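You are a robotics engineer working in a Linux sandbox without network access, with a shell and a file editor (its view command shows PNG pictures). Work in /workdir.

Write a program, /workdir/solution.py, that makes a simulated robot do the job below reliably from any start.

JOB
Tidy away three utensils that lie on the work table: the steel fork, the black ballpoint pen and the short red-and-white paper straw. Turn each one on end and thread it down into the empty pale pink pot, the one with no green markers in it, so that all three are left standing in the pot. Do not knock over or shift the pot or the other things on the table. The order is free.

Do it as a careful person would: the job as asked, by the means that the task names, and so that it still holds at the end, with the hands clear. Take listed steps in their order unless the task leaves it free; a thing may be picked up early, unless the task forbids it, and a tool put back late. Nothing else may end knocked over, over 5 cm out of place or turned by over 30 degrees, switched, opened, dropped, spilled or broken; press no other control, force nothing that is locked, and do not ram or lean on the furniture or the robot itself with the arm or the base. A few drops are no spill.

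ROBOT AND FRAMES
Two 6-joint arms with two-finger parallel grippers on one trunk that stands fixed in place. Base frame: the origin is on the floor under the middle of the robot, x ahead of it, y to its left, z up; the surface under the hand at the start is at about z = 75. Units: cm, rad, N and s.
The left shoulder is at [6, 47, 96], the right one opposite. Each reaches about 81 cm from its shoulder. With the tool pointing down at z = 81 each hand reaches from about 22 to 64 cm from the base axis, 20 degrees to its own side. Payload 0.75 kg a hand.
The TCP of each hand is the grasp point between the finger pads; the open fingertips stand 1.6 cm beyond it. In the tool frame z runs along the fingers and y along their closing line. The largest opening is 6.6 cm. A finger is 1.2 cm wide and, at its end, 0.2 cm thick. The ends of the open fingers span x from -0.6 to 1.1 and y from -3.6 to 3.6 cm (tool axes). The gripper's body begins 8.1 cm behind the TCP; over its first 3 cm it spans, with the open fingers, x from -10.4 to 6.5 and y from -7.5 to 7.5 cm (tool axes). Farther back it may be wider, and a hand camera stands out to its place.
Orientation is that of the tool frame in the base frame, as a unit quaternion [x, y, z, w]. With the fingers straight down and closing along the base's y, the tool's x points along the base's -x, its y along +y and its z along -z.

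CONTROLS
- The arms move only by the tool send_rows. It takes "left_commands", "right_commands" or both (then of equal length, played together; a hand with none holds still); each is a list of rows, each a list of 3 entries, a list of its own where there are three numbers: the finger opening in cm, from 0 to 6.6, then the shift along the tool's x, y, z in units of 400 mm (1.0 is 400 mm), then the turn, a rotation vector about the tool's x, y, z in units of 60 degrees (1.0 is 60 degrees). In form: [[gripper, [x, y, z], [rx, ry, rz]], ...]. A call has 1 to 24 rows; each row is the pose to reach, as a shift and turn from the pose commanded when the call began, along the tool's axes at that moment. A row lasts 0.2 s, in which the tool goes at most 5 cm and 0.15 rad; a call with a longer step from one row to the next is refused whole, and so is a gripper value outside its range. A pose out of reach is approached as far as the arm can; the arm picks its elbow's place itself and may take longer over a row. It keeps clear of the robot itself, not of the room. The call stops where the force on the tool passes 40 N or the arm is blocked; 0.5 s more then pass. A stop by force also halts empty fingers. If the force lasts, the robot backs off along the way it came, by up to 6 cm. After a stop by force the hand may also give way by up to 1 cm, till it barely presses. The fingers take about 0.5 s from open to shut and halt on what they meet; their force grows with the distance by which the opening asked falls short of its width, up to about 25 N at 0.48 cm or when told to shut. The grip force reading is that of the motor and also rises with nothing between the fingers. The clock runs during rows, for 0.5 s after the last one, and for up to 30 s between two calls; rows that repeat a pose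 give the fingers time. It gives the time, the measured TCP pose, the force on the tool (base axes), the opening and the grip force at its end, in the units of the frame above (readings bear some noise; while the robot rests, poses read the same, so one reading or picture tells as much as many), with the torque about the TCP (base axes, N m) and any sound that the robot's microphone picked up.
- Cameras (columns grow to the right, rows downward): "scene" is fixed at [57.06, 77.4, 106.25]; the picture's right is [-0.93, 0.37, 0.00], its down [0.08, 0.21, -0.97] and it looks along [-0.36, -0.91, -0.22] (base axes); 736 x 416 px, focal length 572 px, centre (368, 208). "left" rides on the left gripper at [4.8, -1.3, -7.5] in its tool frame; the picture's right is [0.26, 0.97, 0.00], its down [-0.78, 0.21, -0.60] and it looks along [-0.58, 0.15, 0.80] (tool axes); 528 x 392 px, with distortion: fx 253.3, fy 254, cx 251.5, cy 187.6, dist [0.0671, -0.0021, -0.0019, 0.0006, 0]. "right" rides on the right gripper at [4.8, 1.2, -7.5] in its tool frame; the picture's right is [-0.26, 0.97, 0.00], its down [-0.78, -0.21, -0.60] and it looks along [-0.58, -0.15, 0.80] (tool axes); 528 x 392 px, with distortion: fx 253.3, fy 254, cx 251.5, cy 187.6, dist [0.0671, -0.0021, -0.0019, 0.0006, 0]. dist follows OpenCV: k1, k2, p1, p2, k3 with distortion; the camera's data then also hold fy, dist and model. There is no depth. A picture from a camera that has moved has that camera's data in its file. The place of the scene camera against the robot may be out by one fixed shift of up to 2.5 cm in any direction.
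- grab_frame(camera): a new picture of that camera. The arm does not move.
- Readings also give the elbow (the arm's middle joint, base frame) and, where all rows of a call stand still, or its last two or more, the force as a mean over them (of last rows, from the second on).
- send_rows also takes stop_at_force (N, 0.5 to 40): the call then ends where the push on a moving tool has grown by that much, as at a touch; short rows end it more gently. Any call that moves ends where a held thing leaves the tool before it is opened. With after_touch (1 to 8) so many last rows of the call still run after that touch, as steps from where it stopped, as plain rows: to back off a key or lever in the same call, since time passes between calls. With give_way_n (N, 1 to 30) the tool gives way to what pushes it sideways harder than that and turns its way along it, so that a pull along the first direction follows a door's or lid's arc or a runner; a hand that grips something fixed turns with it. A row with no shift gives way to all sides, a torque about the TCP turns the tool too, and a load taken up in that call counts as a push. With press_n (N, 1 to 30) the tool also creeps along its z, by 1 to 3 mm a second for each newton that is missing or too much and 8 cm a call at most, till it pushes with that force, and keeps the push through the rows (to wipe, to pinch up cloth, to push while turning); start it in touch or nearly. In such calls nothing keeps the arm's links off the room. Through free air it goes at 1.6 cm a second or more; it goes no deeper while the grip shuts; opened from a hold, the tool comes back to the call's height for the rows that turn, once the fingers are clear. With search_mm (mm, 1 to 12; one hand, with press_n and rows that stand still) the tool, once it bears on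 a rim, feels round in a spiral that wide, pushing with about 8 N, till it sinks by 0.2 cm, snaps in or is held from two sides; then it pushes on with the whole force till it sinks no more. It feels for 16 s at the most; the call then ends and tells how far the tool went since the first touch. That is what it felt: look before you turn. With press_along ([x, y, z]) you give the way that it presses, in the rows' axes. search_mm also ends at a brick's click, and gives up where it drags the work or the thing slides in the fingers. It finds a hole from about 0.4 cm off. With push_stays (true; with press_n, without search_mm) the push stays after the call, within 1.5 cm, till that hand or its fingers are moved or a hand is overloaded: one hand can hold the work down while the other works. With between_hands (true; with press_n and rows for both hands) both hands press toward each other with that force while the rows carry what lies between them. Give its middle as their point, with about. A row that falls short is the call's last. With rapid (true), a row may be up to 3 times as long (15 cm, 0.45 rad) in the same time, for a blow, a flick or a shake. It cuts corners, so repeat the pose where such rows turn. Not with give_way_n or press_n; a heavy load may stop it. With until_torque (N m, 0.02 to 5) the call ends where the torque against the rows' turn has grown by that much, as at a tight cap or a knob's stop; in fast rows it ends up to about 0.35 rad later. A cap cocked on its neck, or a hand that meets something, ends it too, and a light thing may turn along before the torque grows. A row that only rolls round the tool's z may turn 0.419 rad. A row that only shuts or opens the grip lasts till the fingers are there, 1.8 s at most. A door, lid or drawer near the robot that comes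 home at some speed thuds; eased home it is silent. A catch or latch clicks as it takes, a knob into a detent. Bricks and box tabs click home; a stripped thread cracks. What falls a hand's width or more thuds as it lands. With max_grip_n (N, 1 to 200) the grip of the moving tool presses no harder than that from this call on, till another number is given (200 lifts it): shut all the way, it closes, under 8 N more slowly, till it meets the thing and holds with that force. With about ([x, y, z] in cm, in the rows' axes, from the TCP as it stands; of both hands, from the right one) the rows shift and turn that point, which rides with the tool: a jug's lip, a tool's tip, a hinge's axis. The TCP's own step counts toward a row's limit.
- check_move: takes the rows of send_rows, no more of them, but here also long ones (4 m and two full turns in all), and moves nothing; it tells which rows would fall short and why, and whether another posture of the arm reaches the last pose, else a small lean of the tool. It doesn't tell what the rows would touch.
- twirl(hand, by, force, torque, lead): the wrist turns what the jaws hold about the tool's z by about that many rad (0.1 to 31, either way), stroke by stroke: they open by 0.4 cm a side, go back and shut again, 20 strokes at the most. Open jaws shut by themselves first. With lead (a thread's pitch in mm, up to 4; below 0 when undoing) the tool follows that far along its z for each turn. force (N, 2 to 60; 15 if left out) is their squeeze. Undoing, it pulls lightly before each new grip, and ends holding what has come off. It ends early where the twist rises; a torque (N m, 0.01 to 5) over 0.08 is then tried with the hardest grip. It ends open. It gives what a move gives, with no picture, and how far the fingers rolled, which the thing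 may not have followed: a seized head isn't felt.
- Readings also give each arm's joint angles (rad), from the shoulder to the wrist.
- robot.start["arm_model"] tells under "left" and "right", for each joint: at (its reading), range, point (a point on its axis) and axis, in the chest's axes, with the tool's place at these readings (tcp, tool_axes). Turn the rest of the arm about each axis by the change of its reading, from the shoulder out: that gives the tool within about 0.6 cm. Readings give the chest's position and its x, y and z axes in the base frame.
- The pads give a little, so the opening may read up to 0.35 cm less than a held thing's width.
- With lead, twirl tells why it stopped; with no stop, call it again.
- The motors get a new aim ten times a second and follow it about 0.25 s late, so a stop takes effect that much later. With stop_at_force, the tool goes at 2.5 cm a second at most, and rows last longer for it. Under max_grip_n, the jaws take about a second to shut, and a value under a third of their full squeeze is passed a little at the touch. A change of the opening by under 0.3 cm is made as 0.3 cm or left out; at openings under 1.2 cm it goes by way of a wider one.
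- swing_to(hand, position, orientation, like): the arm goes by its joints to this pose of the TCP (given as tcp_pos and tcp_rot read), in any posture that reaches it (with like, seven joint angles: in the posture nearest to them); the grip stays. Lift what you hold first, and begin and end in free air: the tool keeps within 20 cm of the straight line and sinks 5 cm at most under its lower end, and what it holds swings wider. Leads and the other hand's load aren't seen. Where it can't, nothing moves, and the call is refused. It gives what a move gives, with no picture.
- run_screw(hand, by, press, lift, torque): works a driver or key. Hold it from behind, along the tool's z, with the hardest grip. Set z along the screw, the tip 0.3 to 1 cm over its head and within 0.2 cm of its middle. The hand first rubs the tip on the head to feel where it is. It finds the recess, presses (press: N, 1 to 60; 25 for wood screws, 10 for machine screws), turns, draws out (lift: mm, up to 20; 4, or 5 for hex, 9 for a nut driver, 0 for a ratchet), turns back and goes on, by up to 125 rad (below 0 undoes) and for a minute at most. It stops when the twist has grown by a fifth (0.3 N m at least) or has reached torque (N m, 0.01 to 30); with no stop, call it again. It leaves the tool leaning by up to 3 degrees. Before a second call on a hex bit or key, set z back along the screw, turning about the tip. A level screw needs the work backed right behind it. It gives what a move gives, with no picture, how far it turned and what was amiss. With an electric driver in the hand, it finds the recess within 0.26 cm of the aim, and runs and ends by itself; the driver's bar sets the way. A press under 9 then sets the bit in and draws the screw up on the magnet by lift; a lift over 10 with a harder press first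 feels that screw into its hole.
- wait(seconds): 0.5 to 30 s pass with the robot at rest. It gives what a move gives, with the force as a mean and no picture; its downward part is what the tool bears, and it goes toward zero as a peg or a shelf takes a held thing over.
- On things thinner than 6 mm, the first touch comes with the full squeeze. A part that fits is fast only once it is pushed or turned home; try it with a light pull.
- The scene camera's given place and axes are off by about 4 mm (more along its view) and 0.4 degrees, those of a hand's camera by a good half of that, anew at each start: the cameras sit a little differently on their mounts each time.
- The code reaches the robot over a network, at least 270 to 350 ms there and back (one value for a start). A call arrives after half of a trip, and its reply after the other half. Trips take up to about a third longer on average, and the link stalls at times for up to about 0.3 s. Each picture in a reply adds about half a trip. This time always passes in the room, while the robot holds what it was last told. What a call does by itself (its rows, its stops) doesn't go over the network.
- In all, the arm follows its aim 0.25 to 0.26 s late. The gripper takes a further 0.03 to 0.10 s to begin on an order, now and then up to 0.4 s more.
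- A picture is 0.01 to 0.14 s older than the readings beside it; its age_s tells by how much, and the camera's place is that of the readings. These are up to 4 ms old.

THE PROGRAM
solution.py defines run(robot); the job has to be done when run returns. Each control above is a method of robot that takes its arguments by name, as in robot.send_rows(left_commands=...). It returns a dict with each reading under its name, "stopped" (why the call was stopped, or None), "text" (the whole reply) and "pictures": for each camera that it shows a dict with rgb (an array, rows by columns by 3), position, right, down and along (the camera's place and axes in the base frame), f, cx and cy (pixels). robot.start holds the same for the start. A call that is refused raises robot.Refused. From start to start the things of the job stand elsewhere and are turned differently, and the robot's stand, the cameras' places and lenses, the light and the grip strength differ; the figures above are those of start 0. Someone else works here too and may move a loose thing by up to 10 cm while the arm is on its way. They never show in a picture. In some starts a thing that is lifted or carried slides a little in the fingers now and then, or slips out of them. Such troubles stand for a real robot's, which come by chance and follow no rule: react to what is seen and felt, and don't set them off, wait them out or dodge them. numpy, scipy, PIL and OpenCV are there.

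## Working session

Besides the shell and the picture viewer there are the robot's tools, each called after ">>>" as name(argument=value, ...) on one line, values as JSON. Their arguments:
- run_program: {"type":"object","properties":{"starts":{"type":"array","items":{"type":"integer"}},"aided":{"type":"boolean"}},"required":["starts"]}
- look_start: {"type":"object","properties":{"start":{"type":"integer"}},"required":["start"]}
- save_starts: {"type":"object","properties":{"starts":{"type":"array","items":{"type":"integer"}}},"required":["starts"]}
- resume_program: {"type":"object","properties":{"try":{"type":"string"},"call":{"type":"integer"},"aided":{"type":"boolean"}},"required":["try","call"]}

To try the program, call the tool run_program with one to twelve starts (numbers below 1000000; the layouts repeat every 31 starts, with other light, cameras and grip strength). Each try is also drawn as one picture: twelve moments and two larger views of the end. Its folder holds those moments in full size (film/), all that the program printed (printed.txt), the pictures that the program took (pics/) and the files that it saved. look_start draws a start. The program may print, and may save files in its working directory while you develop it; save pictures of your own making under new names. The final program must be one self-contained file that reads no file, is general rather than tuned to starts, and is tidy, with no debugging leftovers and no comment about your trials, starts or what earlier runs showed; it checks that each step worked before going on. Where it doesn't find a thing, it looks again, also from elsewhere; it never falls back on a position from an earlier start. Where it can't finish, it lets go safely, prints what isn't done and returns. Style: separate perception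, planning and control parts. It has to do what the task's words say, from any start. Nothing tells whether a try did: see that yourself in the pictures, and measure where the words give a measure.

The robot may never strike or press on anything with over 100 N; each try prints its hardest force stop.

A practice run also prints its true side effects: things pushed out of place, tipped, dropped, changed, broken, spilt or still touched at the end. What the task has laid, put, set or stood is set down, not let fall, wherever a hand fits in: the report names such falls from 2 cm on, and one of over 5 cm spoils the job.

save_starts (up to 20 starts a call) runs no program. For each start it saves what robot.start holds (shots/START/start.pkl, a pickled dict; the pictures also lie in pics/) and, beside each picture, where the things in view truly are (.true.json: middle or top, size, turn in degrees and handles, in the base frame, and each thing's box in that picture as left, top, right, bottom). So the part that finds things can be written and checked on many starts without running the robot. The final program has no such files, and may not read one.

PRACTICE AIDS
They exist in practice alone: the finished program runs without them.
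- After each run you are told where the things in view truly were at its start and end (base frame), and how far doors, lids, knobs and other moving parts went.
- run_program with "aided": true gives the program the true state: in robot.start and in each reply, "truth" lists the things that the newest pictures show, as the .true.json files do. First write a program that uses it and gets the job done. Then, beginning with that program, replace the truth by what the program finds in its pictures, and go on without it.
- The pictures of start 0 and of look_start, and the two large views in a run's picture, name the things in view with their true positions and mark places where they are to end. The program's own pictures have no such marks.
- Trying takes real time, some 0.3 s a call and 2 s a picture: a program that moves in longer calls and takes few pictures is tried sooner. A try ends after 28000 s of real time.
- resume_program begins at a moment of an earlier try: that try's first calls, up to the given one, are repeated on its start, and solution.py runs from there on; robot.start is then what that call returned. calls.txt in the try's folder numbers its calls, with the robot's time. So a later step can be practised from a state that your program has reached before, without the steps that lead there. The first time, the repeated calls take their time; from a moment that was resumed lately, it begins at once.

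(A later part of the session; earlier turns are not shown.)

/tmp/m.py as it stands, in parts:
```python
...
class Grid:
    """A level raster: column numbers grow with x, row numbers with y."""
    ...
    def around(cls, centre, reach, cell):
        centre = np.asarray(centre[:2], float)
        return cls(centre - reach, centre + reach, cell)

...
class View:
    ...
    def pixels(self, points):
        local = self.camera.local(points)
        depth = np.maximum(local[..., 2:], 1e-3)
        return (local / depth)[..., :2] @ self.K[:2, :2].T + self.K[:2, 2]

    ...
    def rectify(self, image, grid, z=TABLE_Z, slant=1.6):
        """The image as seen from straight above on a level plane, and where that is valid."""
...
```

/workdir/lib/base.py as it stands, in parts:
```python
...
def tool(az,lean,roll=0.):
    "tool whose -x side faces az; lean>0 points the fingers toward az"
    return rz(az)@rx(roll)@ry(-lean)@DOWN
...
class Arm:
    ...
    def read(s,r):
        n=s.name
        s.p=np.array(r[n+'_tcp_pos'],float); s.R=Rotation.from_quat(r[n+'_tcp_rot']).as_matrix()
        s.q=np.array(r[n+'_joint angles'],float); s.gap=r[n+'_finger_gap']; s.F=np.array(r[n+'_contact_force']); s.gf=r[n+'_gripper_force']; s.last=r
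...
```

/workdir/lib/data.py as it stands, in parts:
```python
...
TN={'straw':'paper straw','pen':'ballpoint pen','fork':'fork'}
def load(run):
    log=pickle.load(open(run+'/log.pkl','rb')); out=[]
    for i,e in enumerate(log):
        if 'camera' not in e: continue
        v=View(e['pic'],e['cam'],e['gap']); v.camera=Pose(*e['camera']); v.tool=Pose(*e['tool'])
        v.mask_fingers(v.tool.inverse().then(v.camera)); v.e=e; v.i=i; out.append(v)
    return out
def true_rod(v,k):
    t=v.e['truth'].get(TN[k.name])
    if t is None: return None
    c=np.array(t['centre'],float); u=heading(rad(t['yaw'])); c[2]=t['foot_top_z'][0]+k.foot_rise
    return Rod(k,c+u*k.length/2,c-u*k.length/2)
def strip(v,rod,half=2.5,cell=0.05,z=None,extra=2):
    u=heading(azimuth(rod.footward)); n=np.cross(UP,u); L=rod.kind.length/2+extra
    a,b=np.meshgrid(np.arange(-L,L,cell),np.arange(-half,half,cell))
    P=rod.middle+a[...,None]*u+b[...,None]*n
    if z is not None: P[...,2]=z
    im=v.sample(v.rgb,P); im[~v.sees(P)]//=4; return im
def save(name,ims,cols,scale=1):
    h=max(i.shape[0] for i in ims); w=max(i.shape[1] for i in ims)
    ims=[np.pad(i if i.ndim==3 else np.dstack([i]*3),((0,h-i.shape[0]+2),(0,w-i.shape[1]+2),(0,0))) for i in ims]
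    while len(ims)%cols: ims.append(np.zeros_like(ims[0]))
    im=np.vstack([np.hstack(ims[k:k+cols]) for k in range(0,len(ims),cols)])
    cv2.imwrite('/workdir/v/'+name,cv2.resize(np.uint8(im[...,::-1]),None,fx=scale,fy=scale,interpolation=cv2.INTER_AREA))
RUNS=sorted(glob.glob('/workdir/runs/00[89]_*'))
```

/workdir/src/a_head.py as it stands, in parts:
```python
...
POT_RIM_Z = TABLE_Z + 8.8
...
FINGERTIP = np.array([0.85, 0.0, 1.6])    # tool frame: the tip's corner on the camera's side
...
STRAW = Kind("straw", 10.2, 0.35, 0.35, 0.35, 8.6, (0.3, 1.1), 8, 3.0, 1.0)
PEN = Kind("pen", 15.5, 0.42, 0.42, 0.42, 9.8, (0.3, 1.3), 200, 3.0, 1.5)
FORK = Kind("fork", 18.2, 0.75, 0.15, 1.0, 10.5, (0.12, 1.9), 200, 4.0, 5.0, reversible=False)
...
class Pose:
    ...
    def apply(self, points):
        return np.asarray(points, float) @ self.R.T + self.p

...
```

```bash
cd /workdir; cat src/e_control.py src/f_job.py exp/dev.py exp/truth.py lib/data.py
```

```text
# ============================================================================
# Control
# ============================================================================

class Setback(Exception):
    """A step did not work out; the job may try again."""


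class Hand:
    """Moves one arm to true poses, allowing for its reading errors and joint friction."""

    def __init__(self, robot, side, table):
        self.robot, self.side, self.table = robot, side, table
        self.arm = table.arms[side]
        self.opening = OPEN
        self.offset = np.zeros(3)   # true place as last seen, less that reckoned from the joints
        self._read(robot.start)
        self.aim = self.read_pose   # commanded pose, in the readings' terms

    def _read(self, reply):
        side = self.side
        self.q = np.array(reply[side + "_joint angles"])[Kinematics.JOINTS]
        self.gap = reply[side + "_finger_gap"]
        self.read_pose = Pose(np.array(reply[side + "_tcp_pos"]),
                              Rotation.from_quat(reply[side + "_tcp_rot"]).as_matrix())

    @property
    def pose(self):
        return self.table.true_pose(self.side, self.q).shifted(self.offset)

    def joints_for(self, pose):
        return self.table.readings(self.side, pose.shifted(-self.offset))

    def picture(self, search=None):
        """A new view; with a search radius it is also tied into the table map."""
        view = self.table.view(self.robot.grab_frame(camera=self.side)["pictures"][self.side], self.side, self.gap)
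        if search:
            self.table.add(view, search)
        self.offset = view.tool.p - self.table.true_pose(self.side, self.q).p
        return view

    def synchronise(self):
        """Make the commanded pose known by swinging to the pose that is read. Needs free air."""
        self.aim = self.read_pose
        try:
            self._read(self.robot.swing_to(hand=self.side, position=self.aim.p.tolist(),
                                           orientation=Rotation.from_matrix(self.aim.R).as_quat().tolist(),
                                           like=np.insert(self.q, 2, 0.0).tolist()))
        except self.robot.Refused:
            pass

    def _send(self, poses, **options):
        """Play commanded poses as rows."""
        for first in range(0, len(poses), 24):
            batch = poses[first:first + 24]
            rows = [[self.opening, (self.aim.local(pose.p) / 40).tolist(),
                     (rotvec(self.aim.R.T @ pose.R) / rad(60)).tolist()] for pose in batch]
            reply = self.robot.send_rows(**{self.side + "_commands": rows}, **options)
            self._read(reply)
            self.aim = self.read_pose if reply["stopped"] else batch[-1]
            if reply["stopped"]:
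                raise Setback(f"the {self.side} arm was stopped: {reply['stopped']}")

    def _lags(self, q):
        """How far the command is ahead of a joint that moves down, and up, its range."""
        elbow, wrist, tool = self.arm.links(q)
        out = heading(self.arm.sense * q[0])
        upper, hand = (elbow - self.arm.shoulder) @ out, (tool.p - wrist) @ out
        return (1e-3 * np.array([-2.3, -25 - 0.9 * upper - 0.3 * hand, -17, -2.1, -4.5, -3]),
                1e-3 * np.array([2.9, 4.5 - 0.3 * (upper + hand), 0.5 - 0.25 * hand, 4.3, 3.8, 3.9]))

    def _rows(self, path, step):
        """Commanded poses along a dense joint path, each joint led by its friction."""
        lead = self.arm.joints(self.aim) - self.q
        poses, last = [], self.aim
        for k, (before, q) in enumerate(zip(path, path[1:]), 1):
            lead = np.clip(lead + 10 * (q - before), *self._lags(q))
            pose = self.arm.pose(np.clip(q + lead, self.arm.low, self.arm.high))
            distance, angle = last.apart(pose)
            share = max(distance / step, angle / (0.035 * step))
            if share >= 0.8 or k == len(path) - 1:
                count = max(1, math.ceil(max(distance / 4.8, angle / 0.145, share / 1.3)))
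                poses += [last.toward(pose, (n + 1) / count) for n in range(count)]
                last = pose
        return poses

    def follow(self, stops, step=3.5, rest=1):
        """Go through joint readings, straight in joint space between them."""
        path = [self.q]
        for stop in stops:
            count = max(1, math.ceil(np.abs(stop - path[-1]).max() / 0.005))
            path += list(np.linspace(path[-1], stop, count + 1)[1:])
        poses = self._rows(path, step)
        self._send(poses + poses[-1:] * rest)

    def line(self, *goals, step=1.5):
        """Go straight from one true pose to the next."""
        stops, begin = [], self.pose
        for goal in goals:
            distance, angle = begin.apart(goal)
            count = max(1, math.ceil(max(distance / 1.0, angle / 0.05)))
            stops += [self.joints_for(begin.toward(goal, (k + 1) / count)) for k in range(count)]
            begin = goal
        self.follow(stops, step)

    def trim(self, goal, point=FINGERTIP, tolerance=0.2, tries=2):
        """Work off what is left of a tool point's way to where a true pose puts it."""
        for _ in range(tries):
            if np.linalg.norm(self.pose.apply(point) - goal.apply(point)) < tolerance:
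                break
            miss = self.joints_for(goal) - self.q
            command = self.arm.joints(self.aim)
            low, high = self._lags(self.q)
            slack = np.where(miss > 0, np.maximum(high - command + self.q, 0), np.minimum(low - command + self.q, 0))
            self.nudge(self.arm.pose(command + miss + 0.85 * slack * (np.abs(miss) > 0.0025)))

    def nudge(self, aim, step=0.8):
        """Move the commanded pose itself."""
        distance, angle = self.aim.apart(aim)
        count = max(1, math.ceil(max(distance / step, angle / 0.1)))
        self._send([self.aim.toward(aim, (k + 1) / count) for k in range(count)] + [aim])

    def settle(self, goal):
        """Lower the fingertips onto the surface and take the pressure off them."""
        self.line(goal.shifted(-0.15 * UP), step=0.6)
        for _ in range(3):
            high = self.pose.p[2] - goal.p[2]
            if high < -0.1:
                break
            self.nudge(self.aim.shifted(-0.25 * UP))
            if self.pose.p[2] - goal.p[2] > high - 0.1:
                break
        self.nudge(self.aim.shifted(0.6 * UP))
        if self.pose.p[2] - goal.p[2] > 0.45:
            raise Setback("the fingers came down on something")

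    def grip(self, opening, rows=3, **options):
        self.opening = float(opening)
        self._send([self.aim] * rows, **options)


# ============================================================================
# The job
# ============================================================================

class Job:
    ORDER = (STRAW, PEN, FORK)
    TRIES = 6
    PARK = (28, 50, 106, 0, 0)      # x, y, z, facing and lean in degrees, for the left hand
    SURVEY = ((32, 42, 104, 0, -15), (32, 22, 104, 0, -20), (32, 3, 103, 0, -10), (44, 8, 101, -20, 5),
              (46, 22, 100, -90, -10), (42, 30, 102, -170, -30), (44, 24, 100, 80, -15))

    def __init__(self, robot):
        arms = {side: Kinematics(robot.start, side) for side in SIDES}
        self.table = TableMap(robot.start, arms)
        self.hands = {side: Hand(robot, side, self.table) for side in SIDES}
        self.scene = Scene()
        self.planner = Planner(self.table, self.scene)
        self.out = set(SIDES)       # hands that are not parked

    # ---- getting about ----

    @staticmethod
    def station(side, x, y, z, facing, lean):
        mirror = 1 if side == "left" else -1
        return Pose(np.array([x, mirror * y, z], float), tool_axes(mirror * rad(facing), rad(lean)))

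    def park(self, side):
        if side in self.out:
            hand = self.hands[side]
            hand.opening = OPEN
            hand.follow(self.planner.route(side, hand.pose, self.station(side, *self.PARK)))
            self.out.discard(side)

    def go(self, side, goal, cargo=None, floor=None):
        """Take one hand to a pose, with the other one parked."""
        for other in self.out - {side}:
            self.park(other)
        self.out.add(side)
        hand = self.hands[side]
        hand.follow(self.planner.route(side, hand.pose, goal, cargo, floor), step=2.5 if cargo else 3.5)

    # ---- looking ----

    def survey(self):
        for hand in self.hands.values():
            hand.synchronise()
        for hand in sorted(self.hands.values(), key=lambda hand: -abs(hand.pose.p[1])):
            self.park(hand.side)
        for side, hand in self.hands.items():
            for station in self.SURVEY:
                self.go(side, self.station(side, *station))
                hand.picture(search=5.0)
        self.table.rebuild()
        self.scene.pot = find_pot(self.table.views)
        for kind in self.ORDER:
            self.scene.lying[kind] = find_lying(kind, self.table.views)

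    def look_at(self, side, point, facing, **options):
        pose = self.planner.look(side, point, facing, **options)
        if pose is None:
            return None
        self.hands[side].opening = OPEN
        self.go(side, pose)
        return self.hands[side].picture(search=0.9)

    # ---- one utensil ----

    def choose(self, rod):
        """The grasp to make, and the set-down pose if the rod has to be laid elsewhere first."""
        grasp = self.planner.pick(rod)
        if grasp is None or grasp.cost > self.planner.SHIFT_COST + 4:
            shift = self.planner.shift(rod)
            if shift and (grasp is None or shift[0].cost < grasp.cost):
                return shift
        if grasp is None:
            raise Setback("it lies where no hand can take it")
        return grasp, None

    def take(self, kind):
        rod = self.scene.lying[kind]
        grasp, _ = self.choose(rod)
        view = self.look_at(grasp.side, rod.middle, azimuth(-grasp.pose.R[:, 0]))
        rod = self.scene.lying[kind] = find_lying(kind, [view], rod)
        grasp, set_down = self.choose(rod)
        hand = self.hands[grasp.side]
        note('  grasp', kind.name, grasp.side, 'lean %.0f cost %.1f' % (math.degrees(math.asin(-grasp.pose.R[2, 0])), grasp.cost), 'shift' if set_down else '')
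        hand.opening = kind.opening
        above = grasp.pose.shifted(2.2 * UP)
        self.go(grasp.side, grasp.pose.shifted(4 * UP), floor=TABLE_Z + 6)
        hand.line(above, step=1.0)
        note('  above miss', hand.pose.apply(FINGERTIP) - above.apply(FINGERTIP))
        hand.trim(above)
        view = hand.picture()
        note('  trimmed', hand.pose.apply(FINGERTIP) - above.apply(FINGERTIP))
        seen = find_lying(kind, [view], rod)
        if np.linalg.norm(seen.middle - rod.middle) > 0.6:
            self.scene.lying[kind] = seen
            raise Setback("it has been moved")
        hand.settle(grasp.pose)
        note('  settled', hand.pose.apply(FINGERTIP) - grasp.pose.apply(FINGERTIP))
        hand.grip(0, rows=6, max_grip_n=kind.squeeze)
        slide = grasp.pose.apply(FINGERTIP) - hand.pose.apply(FINGERTIP)
        along = grasp.cargo.footward
        slide = along * (slide @ grasp.pose.R @ along)
        cargo = Rod(kind, grasp.cargo.foot + slide, grasp.cargo.head + slide)
        self.scene.lying.pop(kind)
        hand.picture(); held(hand, cargo, 'closed')
        hand.line(hand.pose.shifted(3 * UP), step=1.0)
        hand.picture(); held(hand, cargo, 'lifted')
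        self.check_grip(hand, kind)
        return hand, cargo, set_down

    def check_grip(self, hand, kind):
        if not kind.gaps[0] < hand.gap < kind.gaps[1]:
            raise Setback("it is not between the fingers")

    def lay(self, hand, cargo, pose):
        self.go(hand.side, pose.shifted(3 * UP), cargo, floor=TABLE_Z + 4)
        hand.trim(pose.shifted(3 * UP))
        self.check_grip(hand, cargo.kind)
        hand.settle(pose)
        hand.grip(cargo.kind.opening, rows=4)
        self.scene.lying[cargo.kind] = cargo.carried_by(hand.pose)
        hand.line(hand.pose.shifted(4 * UP), step=1.0)

    def thread(self, hand, cargo):
        side, kind = hand.side, cargo.kind
        move = self.planner.insertion(side, cargo)
        self.go(side, self.planner.standoff(side, move.pose, cargo), cargo)
        self.scene.pot = find_pot([hand.picture()], self.scene.pot)
        held(hand, cargo, 'standoff')
        self.check_grip(hand, kind)
        move = self.planner.insertion(side, cargo)
        note('  insert turn %.0f lean %.0f cost %.1f' % (math.degrees(azimuth(move.pose.R[:, 2])), math.degrees(math.acos(-move.pose.R[2, 2])), move.cost))
        hover = self.planner.hover(move.pose, cargo)
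        mouth = self.planner.hover(move.pose, cargo, POT_RIM_Z + 1.0)
        hand.line(hover.shifted(1.0 * UP), mouth)
        note('  mouth miss', hand.pose.apply(cargo.foot) - mouth.apply(cargo.foot))
        hand.trim(mouth, cargo.foot, 0.3)
        hand.picture(); held(hand, cargo, 'mouth')
        self.check_grip(hand, kind)
        hand.line(move.pose, step=1.0)
        note('  in miss', hand.pose.apply(cargo.foot) - move.pose.apply(cargo.foot))
        hand.picture(); held(hand, cargo, 'in')
        hand.grip(self.planner.RELEASE, rows=5)
        hand.line(hand.pose.shifted(-6 * move.pose.R[:, 2] + 2 * UP))
        view = self.look_at(side, self.scene.pot, azimuth(-move.pose.R[:, 0]), tilts=(0, 15, 30, 45))
        self.scene.standing[kind] = find_standing(kind, self.scene.pot, [view])

    def stow(self, kind):
        hand, cargo, set_down = self.take(kind)
        if set_down:
            self.lay(hand, cargo, set_down)
        else:
            self.thread(hand, cargo)

    def run(self):
        self.survey()
        for kind in self.ORDER:
            for _ in range(self.TRIES):
                if kind in self.scene.standing:
                    break
                try:
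                    self.stow(kind)
                except Setback as setback:
                    print(f"{kind.name}: {setback}")
                    for side in self.out:
                        self.hands[side].grip(3.0)
                    self.scene.lying[kind] = find_lying(kind, [])
        for side in SIDES:
            self.park(side)


# ---- development harness ----
import pickle, time
np.set_printoptions(suppress=True, linewidth=200, precision=2)
LOG=[]; NOTES=open('notes.txt','w'); SPY=[None]
TRUE_NAMES={'straw':'paper straw','pen':'ballpoint pen','fork':'fork'}
def note(*a):
    print('%3d'%SPY[0].n,*a,file=NOTES,flush=True)
class Spy:
    def __init__(s,robot): s.robot=robot; s.start=robot.start; s.Refused=robot.Refused; s.truth={}; s.when={}; s.n=0; s.see(robot.start); s.last=None; SPY[0]=s
    def see(s,r):
        for t in r.get('truth') or []:
            if t['name'] in ('fork','ballpoint pen','paper straw','pen pot'):
                old=s.truth.get(t['name'])
                s.truth[t['name']]=t; s.when[t['name']]=s.n
                if old and t['name']=='pen pot' and np.linalg.norm(np.subtract(old['centre'],t['centre']))>0.15: note('POT MOVED',old['centre'],t['centre'])
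    def __getattr__(s,name):
        def call(**kw):
            r=getattr(s.robot,name)(**kw); s.n+=1; s.see(r); s.last=r
            if name=='grab_frame':
                pic=dict(r['pictures'][kw['camera']])
                LOG.append(dict(n=s.n,cam=kw['camera'],pic=pic,truth=dict(s.truth),when=dict(s.when),gap=getattr(s,'gaps',{}).get(kw['camera'],6.6)))
            elif 'left_finger_gap' in r: s.gaps={k:r[k+'_finger_gap'] for k in SIDES}
            if r.get('stopped'): note(name,'STOPPED',r['stopped'])
            if r.get('sound') or 'sound' in r.get('text','').lower(): note(name,'SOUND',[l for l in r['text'].split('\n') if 'sound' in l.lower()])
            return r
        return call
def brief(t): return (t['centre'],t.get('yaw'),t.get('tilt'),t.get('foot_top_z'))
def held(hand,cargo,tag):
    s=SPY[0]; name=TRUE_NAMES[cargo.kind.name]; t=s.truth.get(name)
    if LOG: LOG[-1].update(tag=tag,kind=cargo.kind.name,cargo=(cargo.foot,cargo.head))
    if t is None or s.when[name]<s.n: note('  ',tag,'gap',hand.gap); return
    rod=cargo.carried_by(hand.pose)
    note('  ',tag,'gap',hand.gap,'true-pred(tool)',hand.pose.R.T@(np.array(t['centre'])-rod.middle),'tilt',t.get('tilt'),'pred %.0f'%math.degrees(math.asin(-rod.footward[2])),'yaw',t.get('yaw'),'pred %.0f'%math.degrees(azimuth(rod.footward)),'foot z',t['foot_top_z'][0],'pred %.1f'%rod.foot[2])
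_picture=Hand.picture
def _logged_picture(self,search=None):
    v=_picture(self,search); LOG[-1].update(search=search,tool=(v.tool.p,v.tool.R),camera=(v.camera.p,v.camera.R),view=v); return v
Hand.picture=_logged_picture
def run(robot):
    robot=Spy(robot)
    try: Job(robot).run()
    finally:
        for e in LOG:
            v=e.pop('view',None)
            if v is not None: e.update(tool=(v.tool.p,v.tool.R),camera=(v.camera.p,v.camera.R))
        start={k:v for k,v in robot.start.items()}
        pickle.dump(LOG,open('log.pkl','wb')); pickle.dump(start,open('start.pkl','wb'))


def find_pot(views,near=None): return np.r_[SPY[0].truth['pen pot']['centre'][:2],POT_RIM_Z]
def find_lying(kind,views,near=None):
    t=SPY[0].truth[TRUE_NAMES[kind.name]]
    c=np.array(t['centre'],float); u=heading(rad(t['yaw'])); c[2]=t['foot_top_z'][0]+kind.foot_rise
    return Rod(kind,c+u*kind.length/2,c-u*kind.length/2)
def find_standing(kind,pot,views):
    t=SPY[0].truth[TRUE_NAMES[kind.name]]; note('  standing',brief(t))
    c=np.array(t['centre'],float); lo,hi=t['foot_top_z']; dz=min(hi-lo-0.5,kind.length*0.99)/kind.length
    u=heading(rad(t['yaw']))
    if u@(c-pot)<0: u=-u
    d=u*math.sqrt(1-dz*dz)+dz*UP
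    return Rod(kind,c-d*kind.length/2,c+d*kind.length/2)
import pickle,glob,os,sys,time
for f in ('a_head','b_map'): exec(open(f'/workdir/src/{f}.py').read())
if os.path.exists('/workdir/src/c_find.py'): exec(open('/workdir/src/c_find.py').read())
np.set_printoptions(suppress=True,precision=2,linewidth=170)
TN={'straw':'paper straw','pen':'ballpoint pen','fork':'fork'}
def load(run):
    log=pickle.load(open(run+'/log.pkl','rb')); out=[]
    for i,e in enumerate(log):
        if 'camera' not in e: continue
        v=View(e['pic'],e['cam'],e['gap']); v.camera=Pose(*e['camera']); v.tool=Pose(*e['tool'])
        v.mask_fingers(v.tool.inverse().then(v.camera)); v.e=e; v.i=i; out.append(v)
    return out
def true_rod(v,k):
    t=v.e['truth'].get(TN[k.name])
    if t is None: return None
    c=np.array(t['centre'],float); u=heading(rad(t['yaw'])); c[2]=t['foot_top_z'][0]+k.foot_rise
    return Rod(k,c+u*k.length/2,c-u*k.length/2)
def strip(v,rod,half=2.5,cell=0.05,z=None,extra=2):
    u=heading(azimuth(rod.footward)); n=np.cross(UP,u); L=rod.kind.length/2+extra
    a,b=np.meshgrid(np.arange(-L,L,cell),np.arange(-half,half,cell))
    P=rod.middle+a[...,None]*u+b[...,None]*n
    if z is not None: P[...,2]=z
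    im=v.sample(v.rgb,P); im[~v.sees(P)]//=4; return im
def save(name,ims,cols,scale=1):
    h=max(i.shape[0] for i in ims); w=max(i.shape[1] for i in ims)
    ims=[np.pad(i if i.ndim==3 else np.dstack([i]*3),((0,h-i.shape[0]+2),(0,w-i.shape[1]+2),(0,0))) for i in ims]
    while len(ims)%cols: ims.append(np.zeros_like(ims[0]))
    im=np.vstack([np.hstack(ims[k:k+cols]) for k in range(0,len(ims),cols)])
    cv2.imwrite('/workdir/v/'+name,cv2.resize(np.uint8(im[...,::-1]),None,fx=scale,fy=scale,interpolation=cv2.INTER_AREA))
RUNS=sorted(glob.glob('/workdir/runs/00[89]_*'))
```

```bash
cd /workdir; cat lib/t3.py; python - <<'E'
import json,glob
for s in (0,10,17):
    t={}
    for f in glob.glob(f'shots/{s}/pics/*.true.json'):
        d=json.load(open(f))
        for e in (d if isinstance(d,list) else d.get('things',d)):
            t[e['name']]=e
    print(s)
    for k,e in t.items(): print('  ',{a:b for a,b in e.items() if a!='box'}) if s==0 else print('  ',k,e.get('centre'),e.get('yaw'))
E
```

```text
exec(open('lib/data.py').read())
G=Grid((18,-60),(88,62),0.25)
def band(v,z):
    grey=np.log(np.float32(v.rgb).mean(axis=2)+10)
    flat,valid=v.rectify(grey,G,z,slant=1.5); w=np.float32(valid)
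    return (masked_blur(flat,w,1.0)-masked_blur(flat,w,3.5))*w,w
ims=[]
for run in [RUNS[k] for k in (0,3,7,10)]:
    V=load(run)[:15]; t=time.time()
    col=[v.rectify(v.rgb,G) for v in V]
    mos=np.nanmedian(np.array([np.where(m[...,None],c,np.nan) for c,m in col],np.float32),axis=0)
    B=[band(v,75.1) for v in V]; R=[]
    for i,j in itertools.combinations(range(len(V)),2):
        if np.linalg.norm(V[i].camera.p-V[j].camera.p)<8: continue
        (a,wa),(b,wb)=B[i],B[j]; w=wa*wb
        if w.sum()<500: continue
        ww=cv2.blur(w,(9,9)); r=cv2.blur((a-b)**2*w,(9,9))/(cv2.blur((a*a+b*b)*w,(9,9))+1e-4*ww+1e-9)
        R.append(np.where(ww>0.7,r,np.nan))
    R=np.array(R); n=np.isfinite(R).sum(0); q=np.nanmin(R,axis=0)
    print(run,len(R),time.time()-t)
    ims+= [np.nan_to_num(mos),np.nan_to_num(cv2.applyColorMap(np.uint8(np.clip(np.nan_to_num(q),0,1)*255),cv2.COLORMAP_JET)[...,::-1]*(n>0)[...,None])]
save('a.png',ims,4,1.15)
0
   {'name': 'fork', 'centre': [45.1, -8.5, 75.8], 'size': [18.2, 2.6, 1.5], 'yaw': 0.0, 'tilt': 0, 'foot_top_z': [75.0, 76.5]}
   {'name': 'pot', 'top': [28.2, 10.5, 75.7], 'size': [5.0, 5.0], 'yaw': 129.0}
   {'name': 'ballpoint pen', 'centre': [26.6, 24.7, 75.4], 'size': [15.5, 0.8, 0.9], 'yaw': 39.0, 'tilt': 0, 'foot_top_z': [75.0, 75.9]}
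   {'name': 'paper straw', 'centre': [54.4, 9.0, 75.6], 'size': [10.2, 0.7, 0.7], 'yaw': 28.0, 'tilt': 0, 'foot_top_z': [75.2, 75.9]}
   {'name': 'pen pot', 'centre': [28.2, 10.5, 79.4], 'size': [7.5, 7.5, 8.8], 'yaw': 129.0, 'tilt': 0, 'foot_top_z': [75.0, 83.8]}
   {'name': 'used glove', 'centre': [54.1, 24.8, 76.4], 'corners': [[61.6, 23.2, 76.0], [57.2, 32.2, 76.0], [47.2, 26.8, 76.6], [48.9, 19.6, 76.4]], 'top_z': 78.3}
   {'name': 'scent menu', 'centre': [59.0, 12.0, 75.1], 'size': [12.7, 17.8, 0.0], 'yaw': -91.0, 'tilt': 0, 'foot_top_z': [75.1, 75.2]}
   {'name': 'record card', 'centre': [54.8, -3.6, 75.1], 'size': [9.5, 13.5, 0.0], 'yaw': -88.0, 'tilt': 1, 'foot_top_z': [75.0, 75.1]}
   {'name': 'metal sheet', 'centre': [58.3, 17.4, 75.0], 'size': [32.5, 24.5, 0.1], 'yaw': -89.0, 'tilt': 0, 'foot_top_z': [75.0, 75.1]}
   {'name': 'instruction card', 'centre': [58.5, 11.3, 75.2], 'size': [13.0, 17.8, 0.0], 'yaw': -90.0, 'tilt': 0, 'foot_top_z': [75.1, 75.2]}
   {'name': 'ink pad', 'centre': [51.0, 52.5, 75.8], 'size': [11.0, 14.4, 1.6], 'yaw': -90.0, 'tilt': 0, 'foot_top_z': [75.0, 76.6]}
   {'name': 'jigger', 'centre': [67.3, -5.2, 79.3], 'size': [4.0, 4.0, 8.5], 'yaw': -90.0, 'tilt': 0, 'foot_top_z': [75.0, 83.5]}
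   {'name': 'mixing glass', 'centre': [74.1, 24.6, 83.2], 'size': [8.5, 8.3, 16.4], 'yaw': -90.0, 'tilt': 0, 'foot_top_z': [75.0, 91.4]}
   {'name': 'scent strip', 'centre': [68.2, 9.1, 75.2], 'size': [11.6, 1.2, 0.1], 'yaw': 95.0, 'tilt': 3, 'foot_top_z': [75.1, 75.3]}
   {'name': 'spray button', 'centre': [67.5, -29.4, 85.4], 'moves': 'slides', 'axis': [0.0, 0.0, -1.0], 'now': -0.0, 'shut_open': [0.0, 0.4]}
10
   fork [25.9, -37.9, 75.8] -45.0
   pot None -6.0
   ballpoint pen [39.2, 5.1, 75.4] 17.0
   paper straw [50.9, -35.2, 75.6] -107.0
   pen pot [22.8, -23.3, 79.4] -6.0
   record card [36.2, -41.3, 75.1] -133.0
   jigger [43.9, -51.3, 79.3] -135.0
   instruction card [49.3, -33.3, 75.2] -135.0
   scent menu [50.2, -33.3, 75.1] -136.0
   used glove [55.8, -20.7, 76.4] None
   metal sheet [53.5, -29.0, 75.0] -134.0
   spray button [26.9, -68.5, 85.4] None
   scent strip [54.7, -41.8, 75.2] 50.0
   crumpled tissue [48.6, -56.1, 76.3] None
   wipe sachet [40.7, -59.5, 75.1] 127.0
   spray head [26.9, -68.5, 80.1] -95.0
17
   fork [25.9, -37.9, 75.8] -45.0
   pot None -166.0
   ballpoint pen [33.9, -3.5, 75.4] -107.0
   paper straw [44.4, -33.8, 75.6] -32.0
   pen pot [35.5, -20.9, 79.4] -166.0
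   jigger [43.9, -51.3, 79.3] -135.0
   spray button [26.9, -68.5, 85.4] None
   record card [36.2, -41.3, 75.1] -133.0
   spray head [26.9, -68.5, 80.1] -95.0
   wipe sachet [40.7, -59.5, 75.1] 127.0
   crumpled tissue [48.6, -56.1, 76.3] None
   spray bottle [26.9, -68.5, 79.0] -95.0
   instruction card [49.3, -33.3, 75.2] -135.0
   scent menu [50.2, -33.3, 75.1] -136.0
   scent strip [54.7, -41.8, 75.2] 50.0
   used glove [55.8, -20.7, 76.4] None
```

View /workdir/start0/pics/000_scene.png

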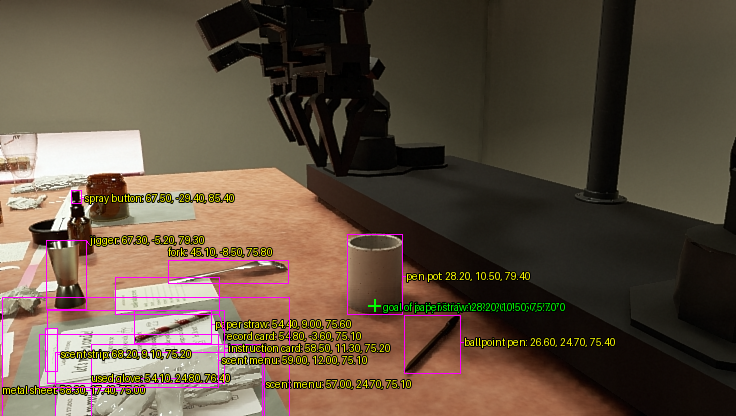

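```bash
cd /workdir; cat > lib/t4.py <<'E'
exec(open('lib/data.py').read())
import warnings; warnings.simplefilter('ignore')
G=Grid((10,-65),(88,62),0.2)
ims=[]
for run in [RUNS[k] for k in map(int,sys.argv[1].split(','))]:
    V=load(run)[:14]; t=time.time()
    col=[v.rectify(v.rgb,G,75.2) for v in V]
    mos=np.nanmedian(np.array([np.where(m[...,None],c,np.nan) for c,m in col],np.float32),axis=0)
    print(run,time.time()-t)
    ims+= [np.nan_to_num(mos)]
save('a.png',ims,4,1.0)
E
python lib/t4.py 0,3,5,7
```

```text
/workdir/runs/008_start0 0.5462613105773926
/workdir/runs/009_start35 0.38295555114746094
/workdir/runs/009_start37 0.36415958404541016
/workdir/runs/009_start41 0.36468958854675293
```

View /workdir/v/a.png

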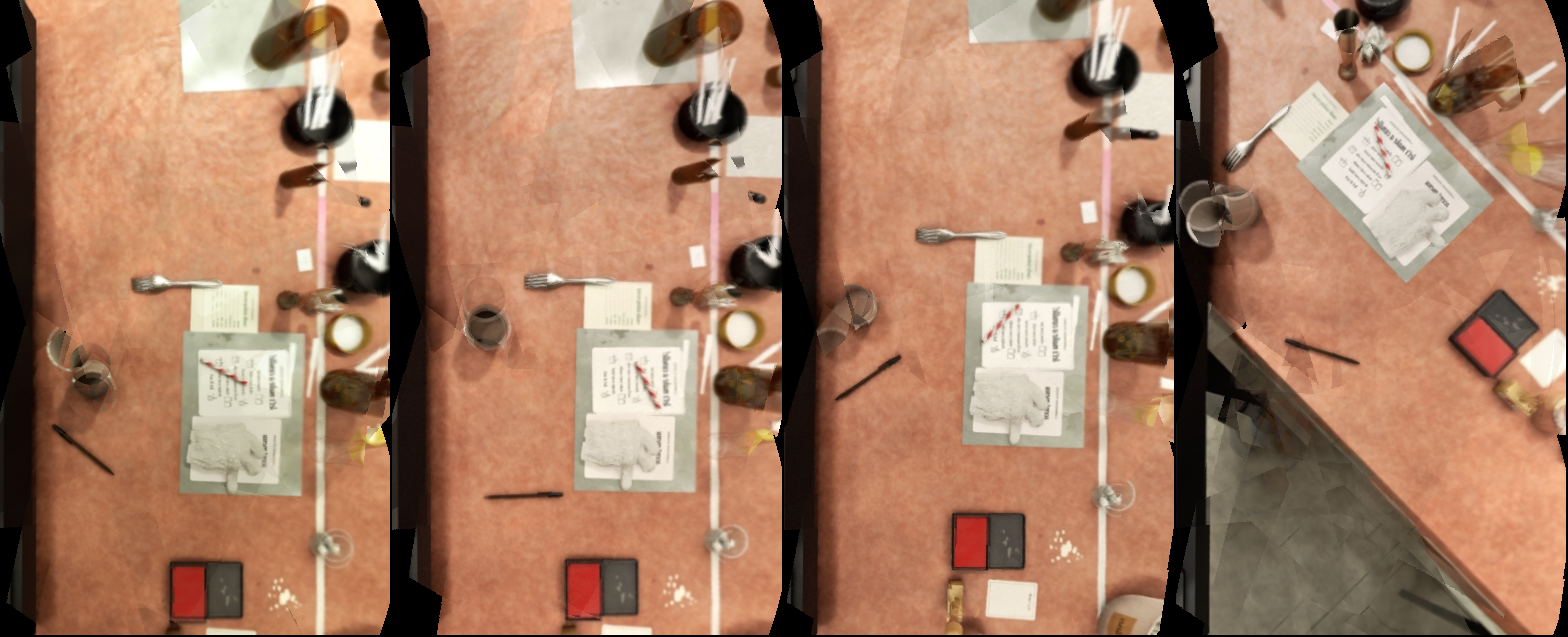

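```bash
cd /workdir; cat > lib/t5.py <<'E'
exec(open('lib/data.py').read())
for run in RUNS:
    log=pickle.load(open(run+'/log.pkl','rb')); last={}
    out=[]
    for i,e in enumerate(log):
        for k,t in e['truth'].items():
            if k in last and t['foot_top_z'][0]<75.4 and last[k]['foot_top_z'][0]<75.4 and t['tilt']<5 and last[k]['tilt']<5:
                d=np.linalg.norm(np.subtract(t['centre'],last[k]['centre'])[:2])
                if d>0.4: out.append((i,e.get('tag'),k,round(d,1)))
            last[k]=t
    print(run[-11:],len(log),out)
E
python lib/t5.py; cat runs/009_start41/printed.txt | head -30; ls runs/009_start41; tail -5 runs/009_start41/calls.txt
```

```text
/008_start0 38 [(16, 'closed', 'paper straw', np.float64(1.2)), (24, 'closed', 'ballpoint pen', np.float64(0.4))]
/008_start3 42 [(16, 'closed', 'paper straw', np.float64(0.6))]
009_start32 38 []
009_start35 42 [(32, 'closed', 'fork', np.float64(0.4)), (36, 'closed', 'fork', np.float64(0.6))]
009_start36 38 []
009_start37 38 [(16, 'closed', 'paper straw', np.float64(0.4))]
009_start38 38 [(28, 'in', 'pen pot', np.float64(0.9))]
009_start41 42 [(32, 'closed', 'fork', np.float64(0.4))]
009_start47 42 [(16, 'closed', 'paper straw', np.float64(0.6))]
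009_start48 51 [(24, 'closed', 'ballpoint pen', np.float64(0.7)), (36, 'closed', 'fork', np.float64(0.4)), (37, None, 'fork', np.float64(0.5)), (39, 'closed', 'fork', np.float64(1.1)), (42, 'closed', 'fork', np.float64(0.8)), (45, 'closed', 'fork', np.float64(1.2))]
009_start51 44 [(16, 'closed', 'paper straw', np.float64(0.6)), (38, 'closed', 'fork', np.float64(0.5))]
009_start56 38 [(32, 'closed', 'fork', np.float64(0.5))]
009_start57 38 [(16, 'closed', 'paper straw', np.float64(0.7))]
009_start61 38 [(16, 'closed', 'paper straw', np.float64(0.6)), (32, 'closed', 'fork', np.float64(1.1))]
calls.txt
film
film.png
log.pkl
notes.txt
pics
printed.txt
solution.py
start.pkl
129 279.8 s send_rows
130 281.6 s send_rows
131 282.0 s grab_frame
132 288.1 s send_rows
133 290.6 s send_rows
```

```bash
cd /workdir; cat > lib/t6.py <<'E'
exec(open('lib/data.py').read())
ims=[]
for run in RUNS[:12]:
    V=load(run)
    for k in (STRAW,PEN,FORK):
        best=None
        for v in V[14:]:
            r=true_rod(v,k); t=v.e['truth'][TN[k.name]]
            if v.e.get('search') and t['foot_top_z'][0]<75.4 and t['tilt']<5:
                d=np.linalg.norm(v.pixels(r.middle)-v.pixels(v.tool.apply(FINGERTIP)))
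                if d<25: best=(v,r); break
        if best: ims.append(strip(*best,half=2.0,cell=0.045,z=(75.8 if k is FORK else None)))
        else: ims.append(np.zeros((5,5,3),np.uint8))
save('a.png',ims,3)
E
python lib/t6.py
```

```text
(no output)
```

View /workdir/v/a.png

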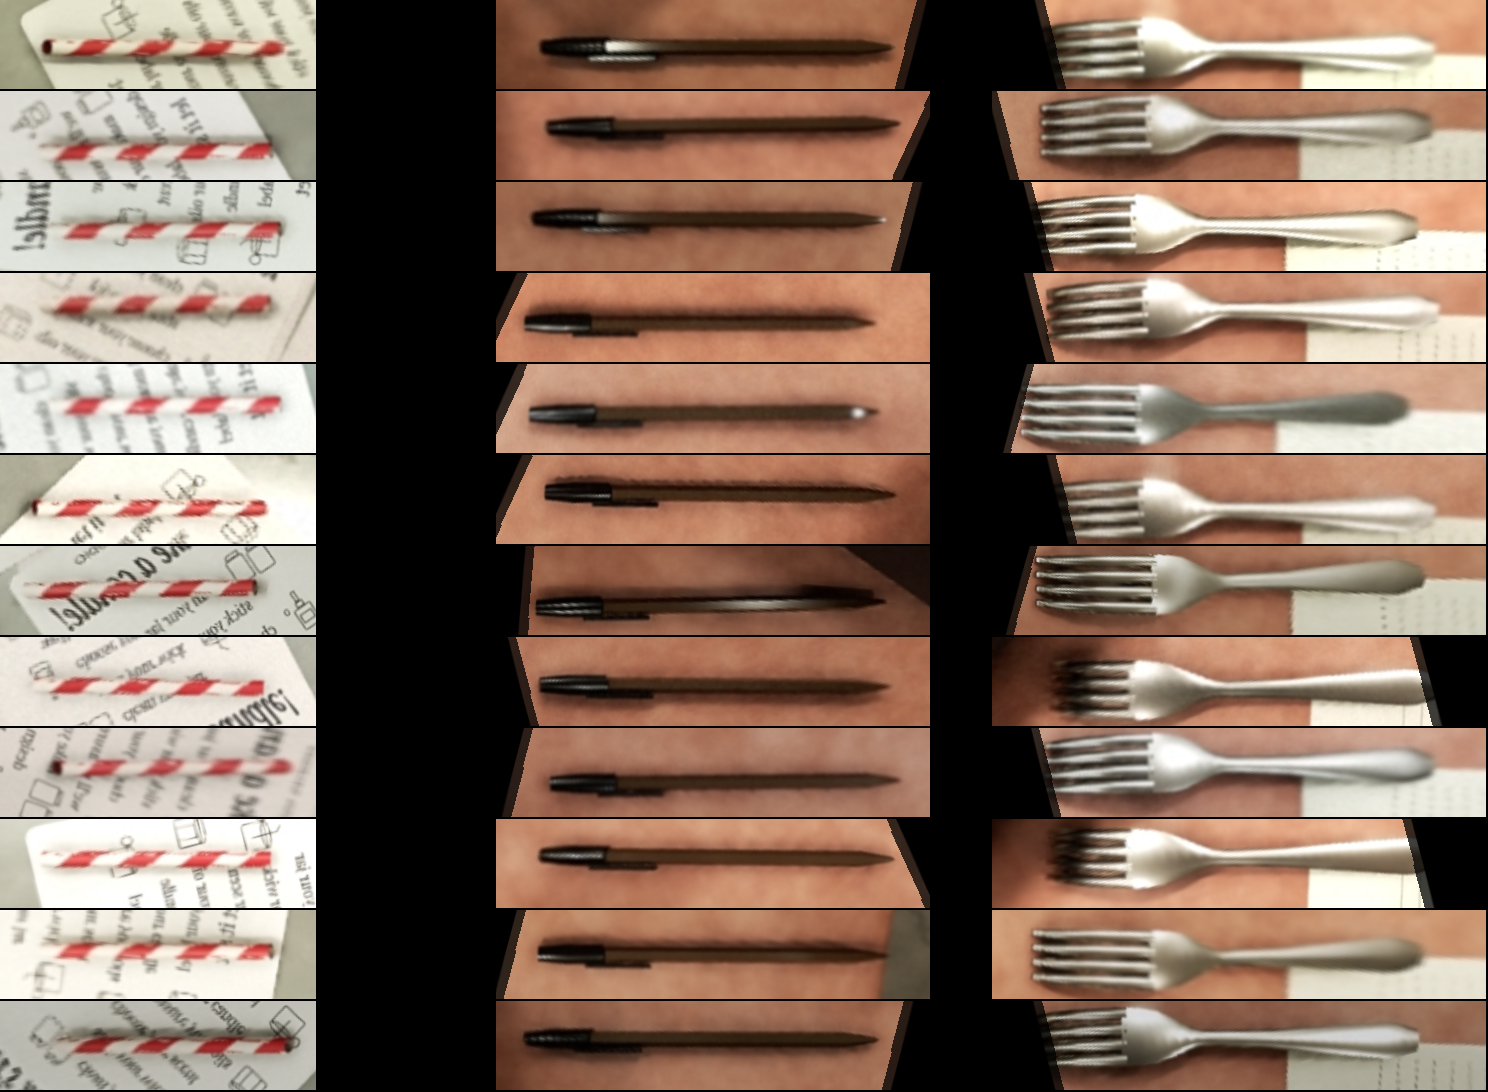

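```bash
cd /workdir; cat > lib/t7.py <<'E'
exec(open('lib/data.py').read())
ims=[]
for run in [RUNS[k] for k in (0,2,4,6,7,9,10,12)]:
    V=load(run); row=[]; sv=[]; so=[]; af=[]
    for v in V:
        c=v.e['truth']['pen pot']['centre']; G=Grid.around(c,7,0.1)
        im,ok=v.rectify(v.rgb,G,POT_RIM_Z,slant=2.0); im[~ok]//=4
        if v.i<14:
            if ok[30:110,30:110].mean()>0.7: sv.append(im)
        elif v.e.get('tag')=='standoff': so.append(im)
        elif V[V.index(v)-1].e.get('tag')=='in': af.append(im)
    z=np.zeros((5,5,3),np.uint8)
    ims+=(sv+[z]*5)[:5]+(so+[z]*3)[:3]+(af+[z]*3)[:3]
save('a.png',ims,11)
E
python lib/t7.py
```

```text
(no output)
```

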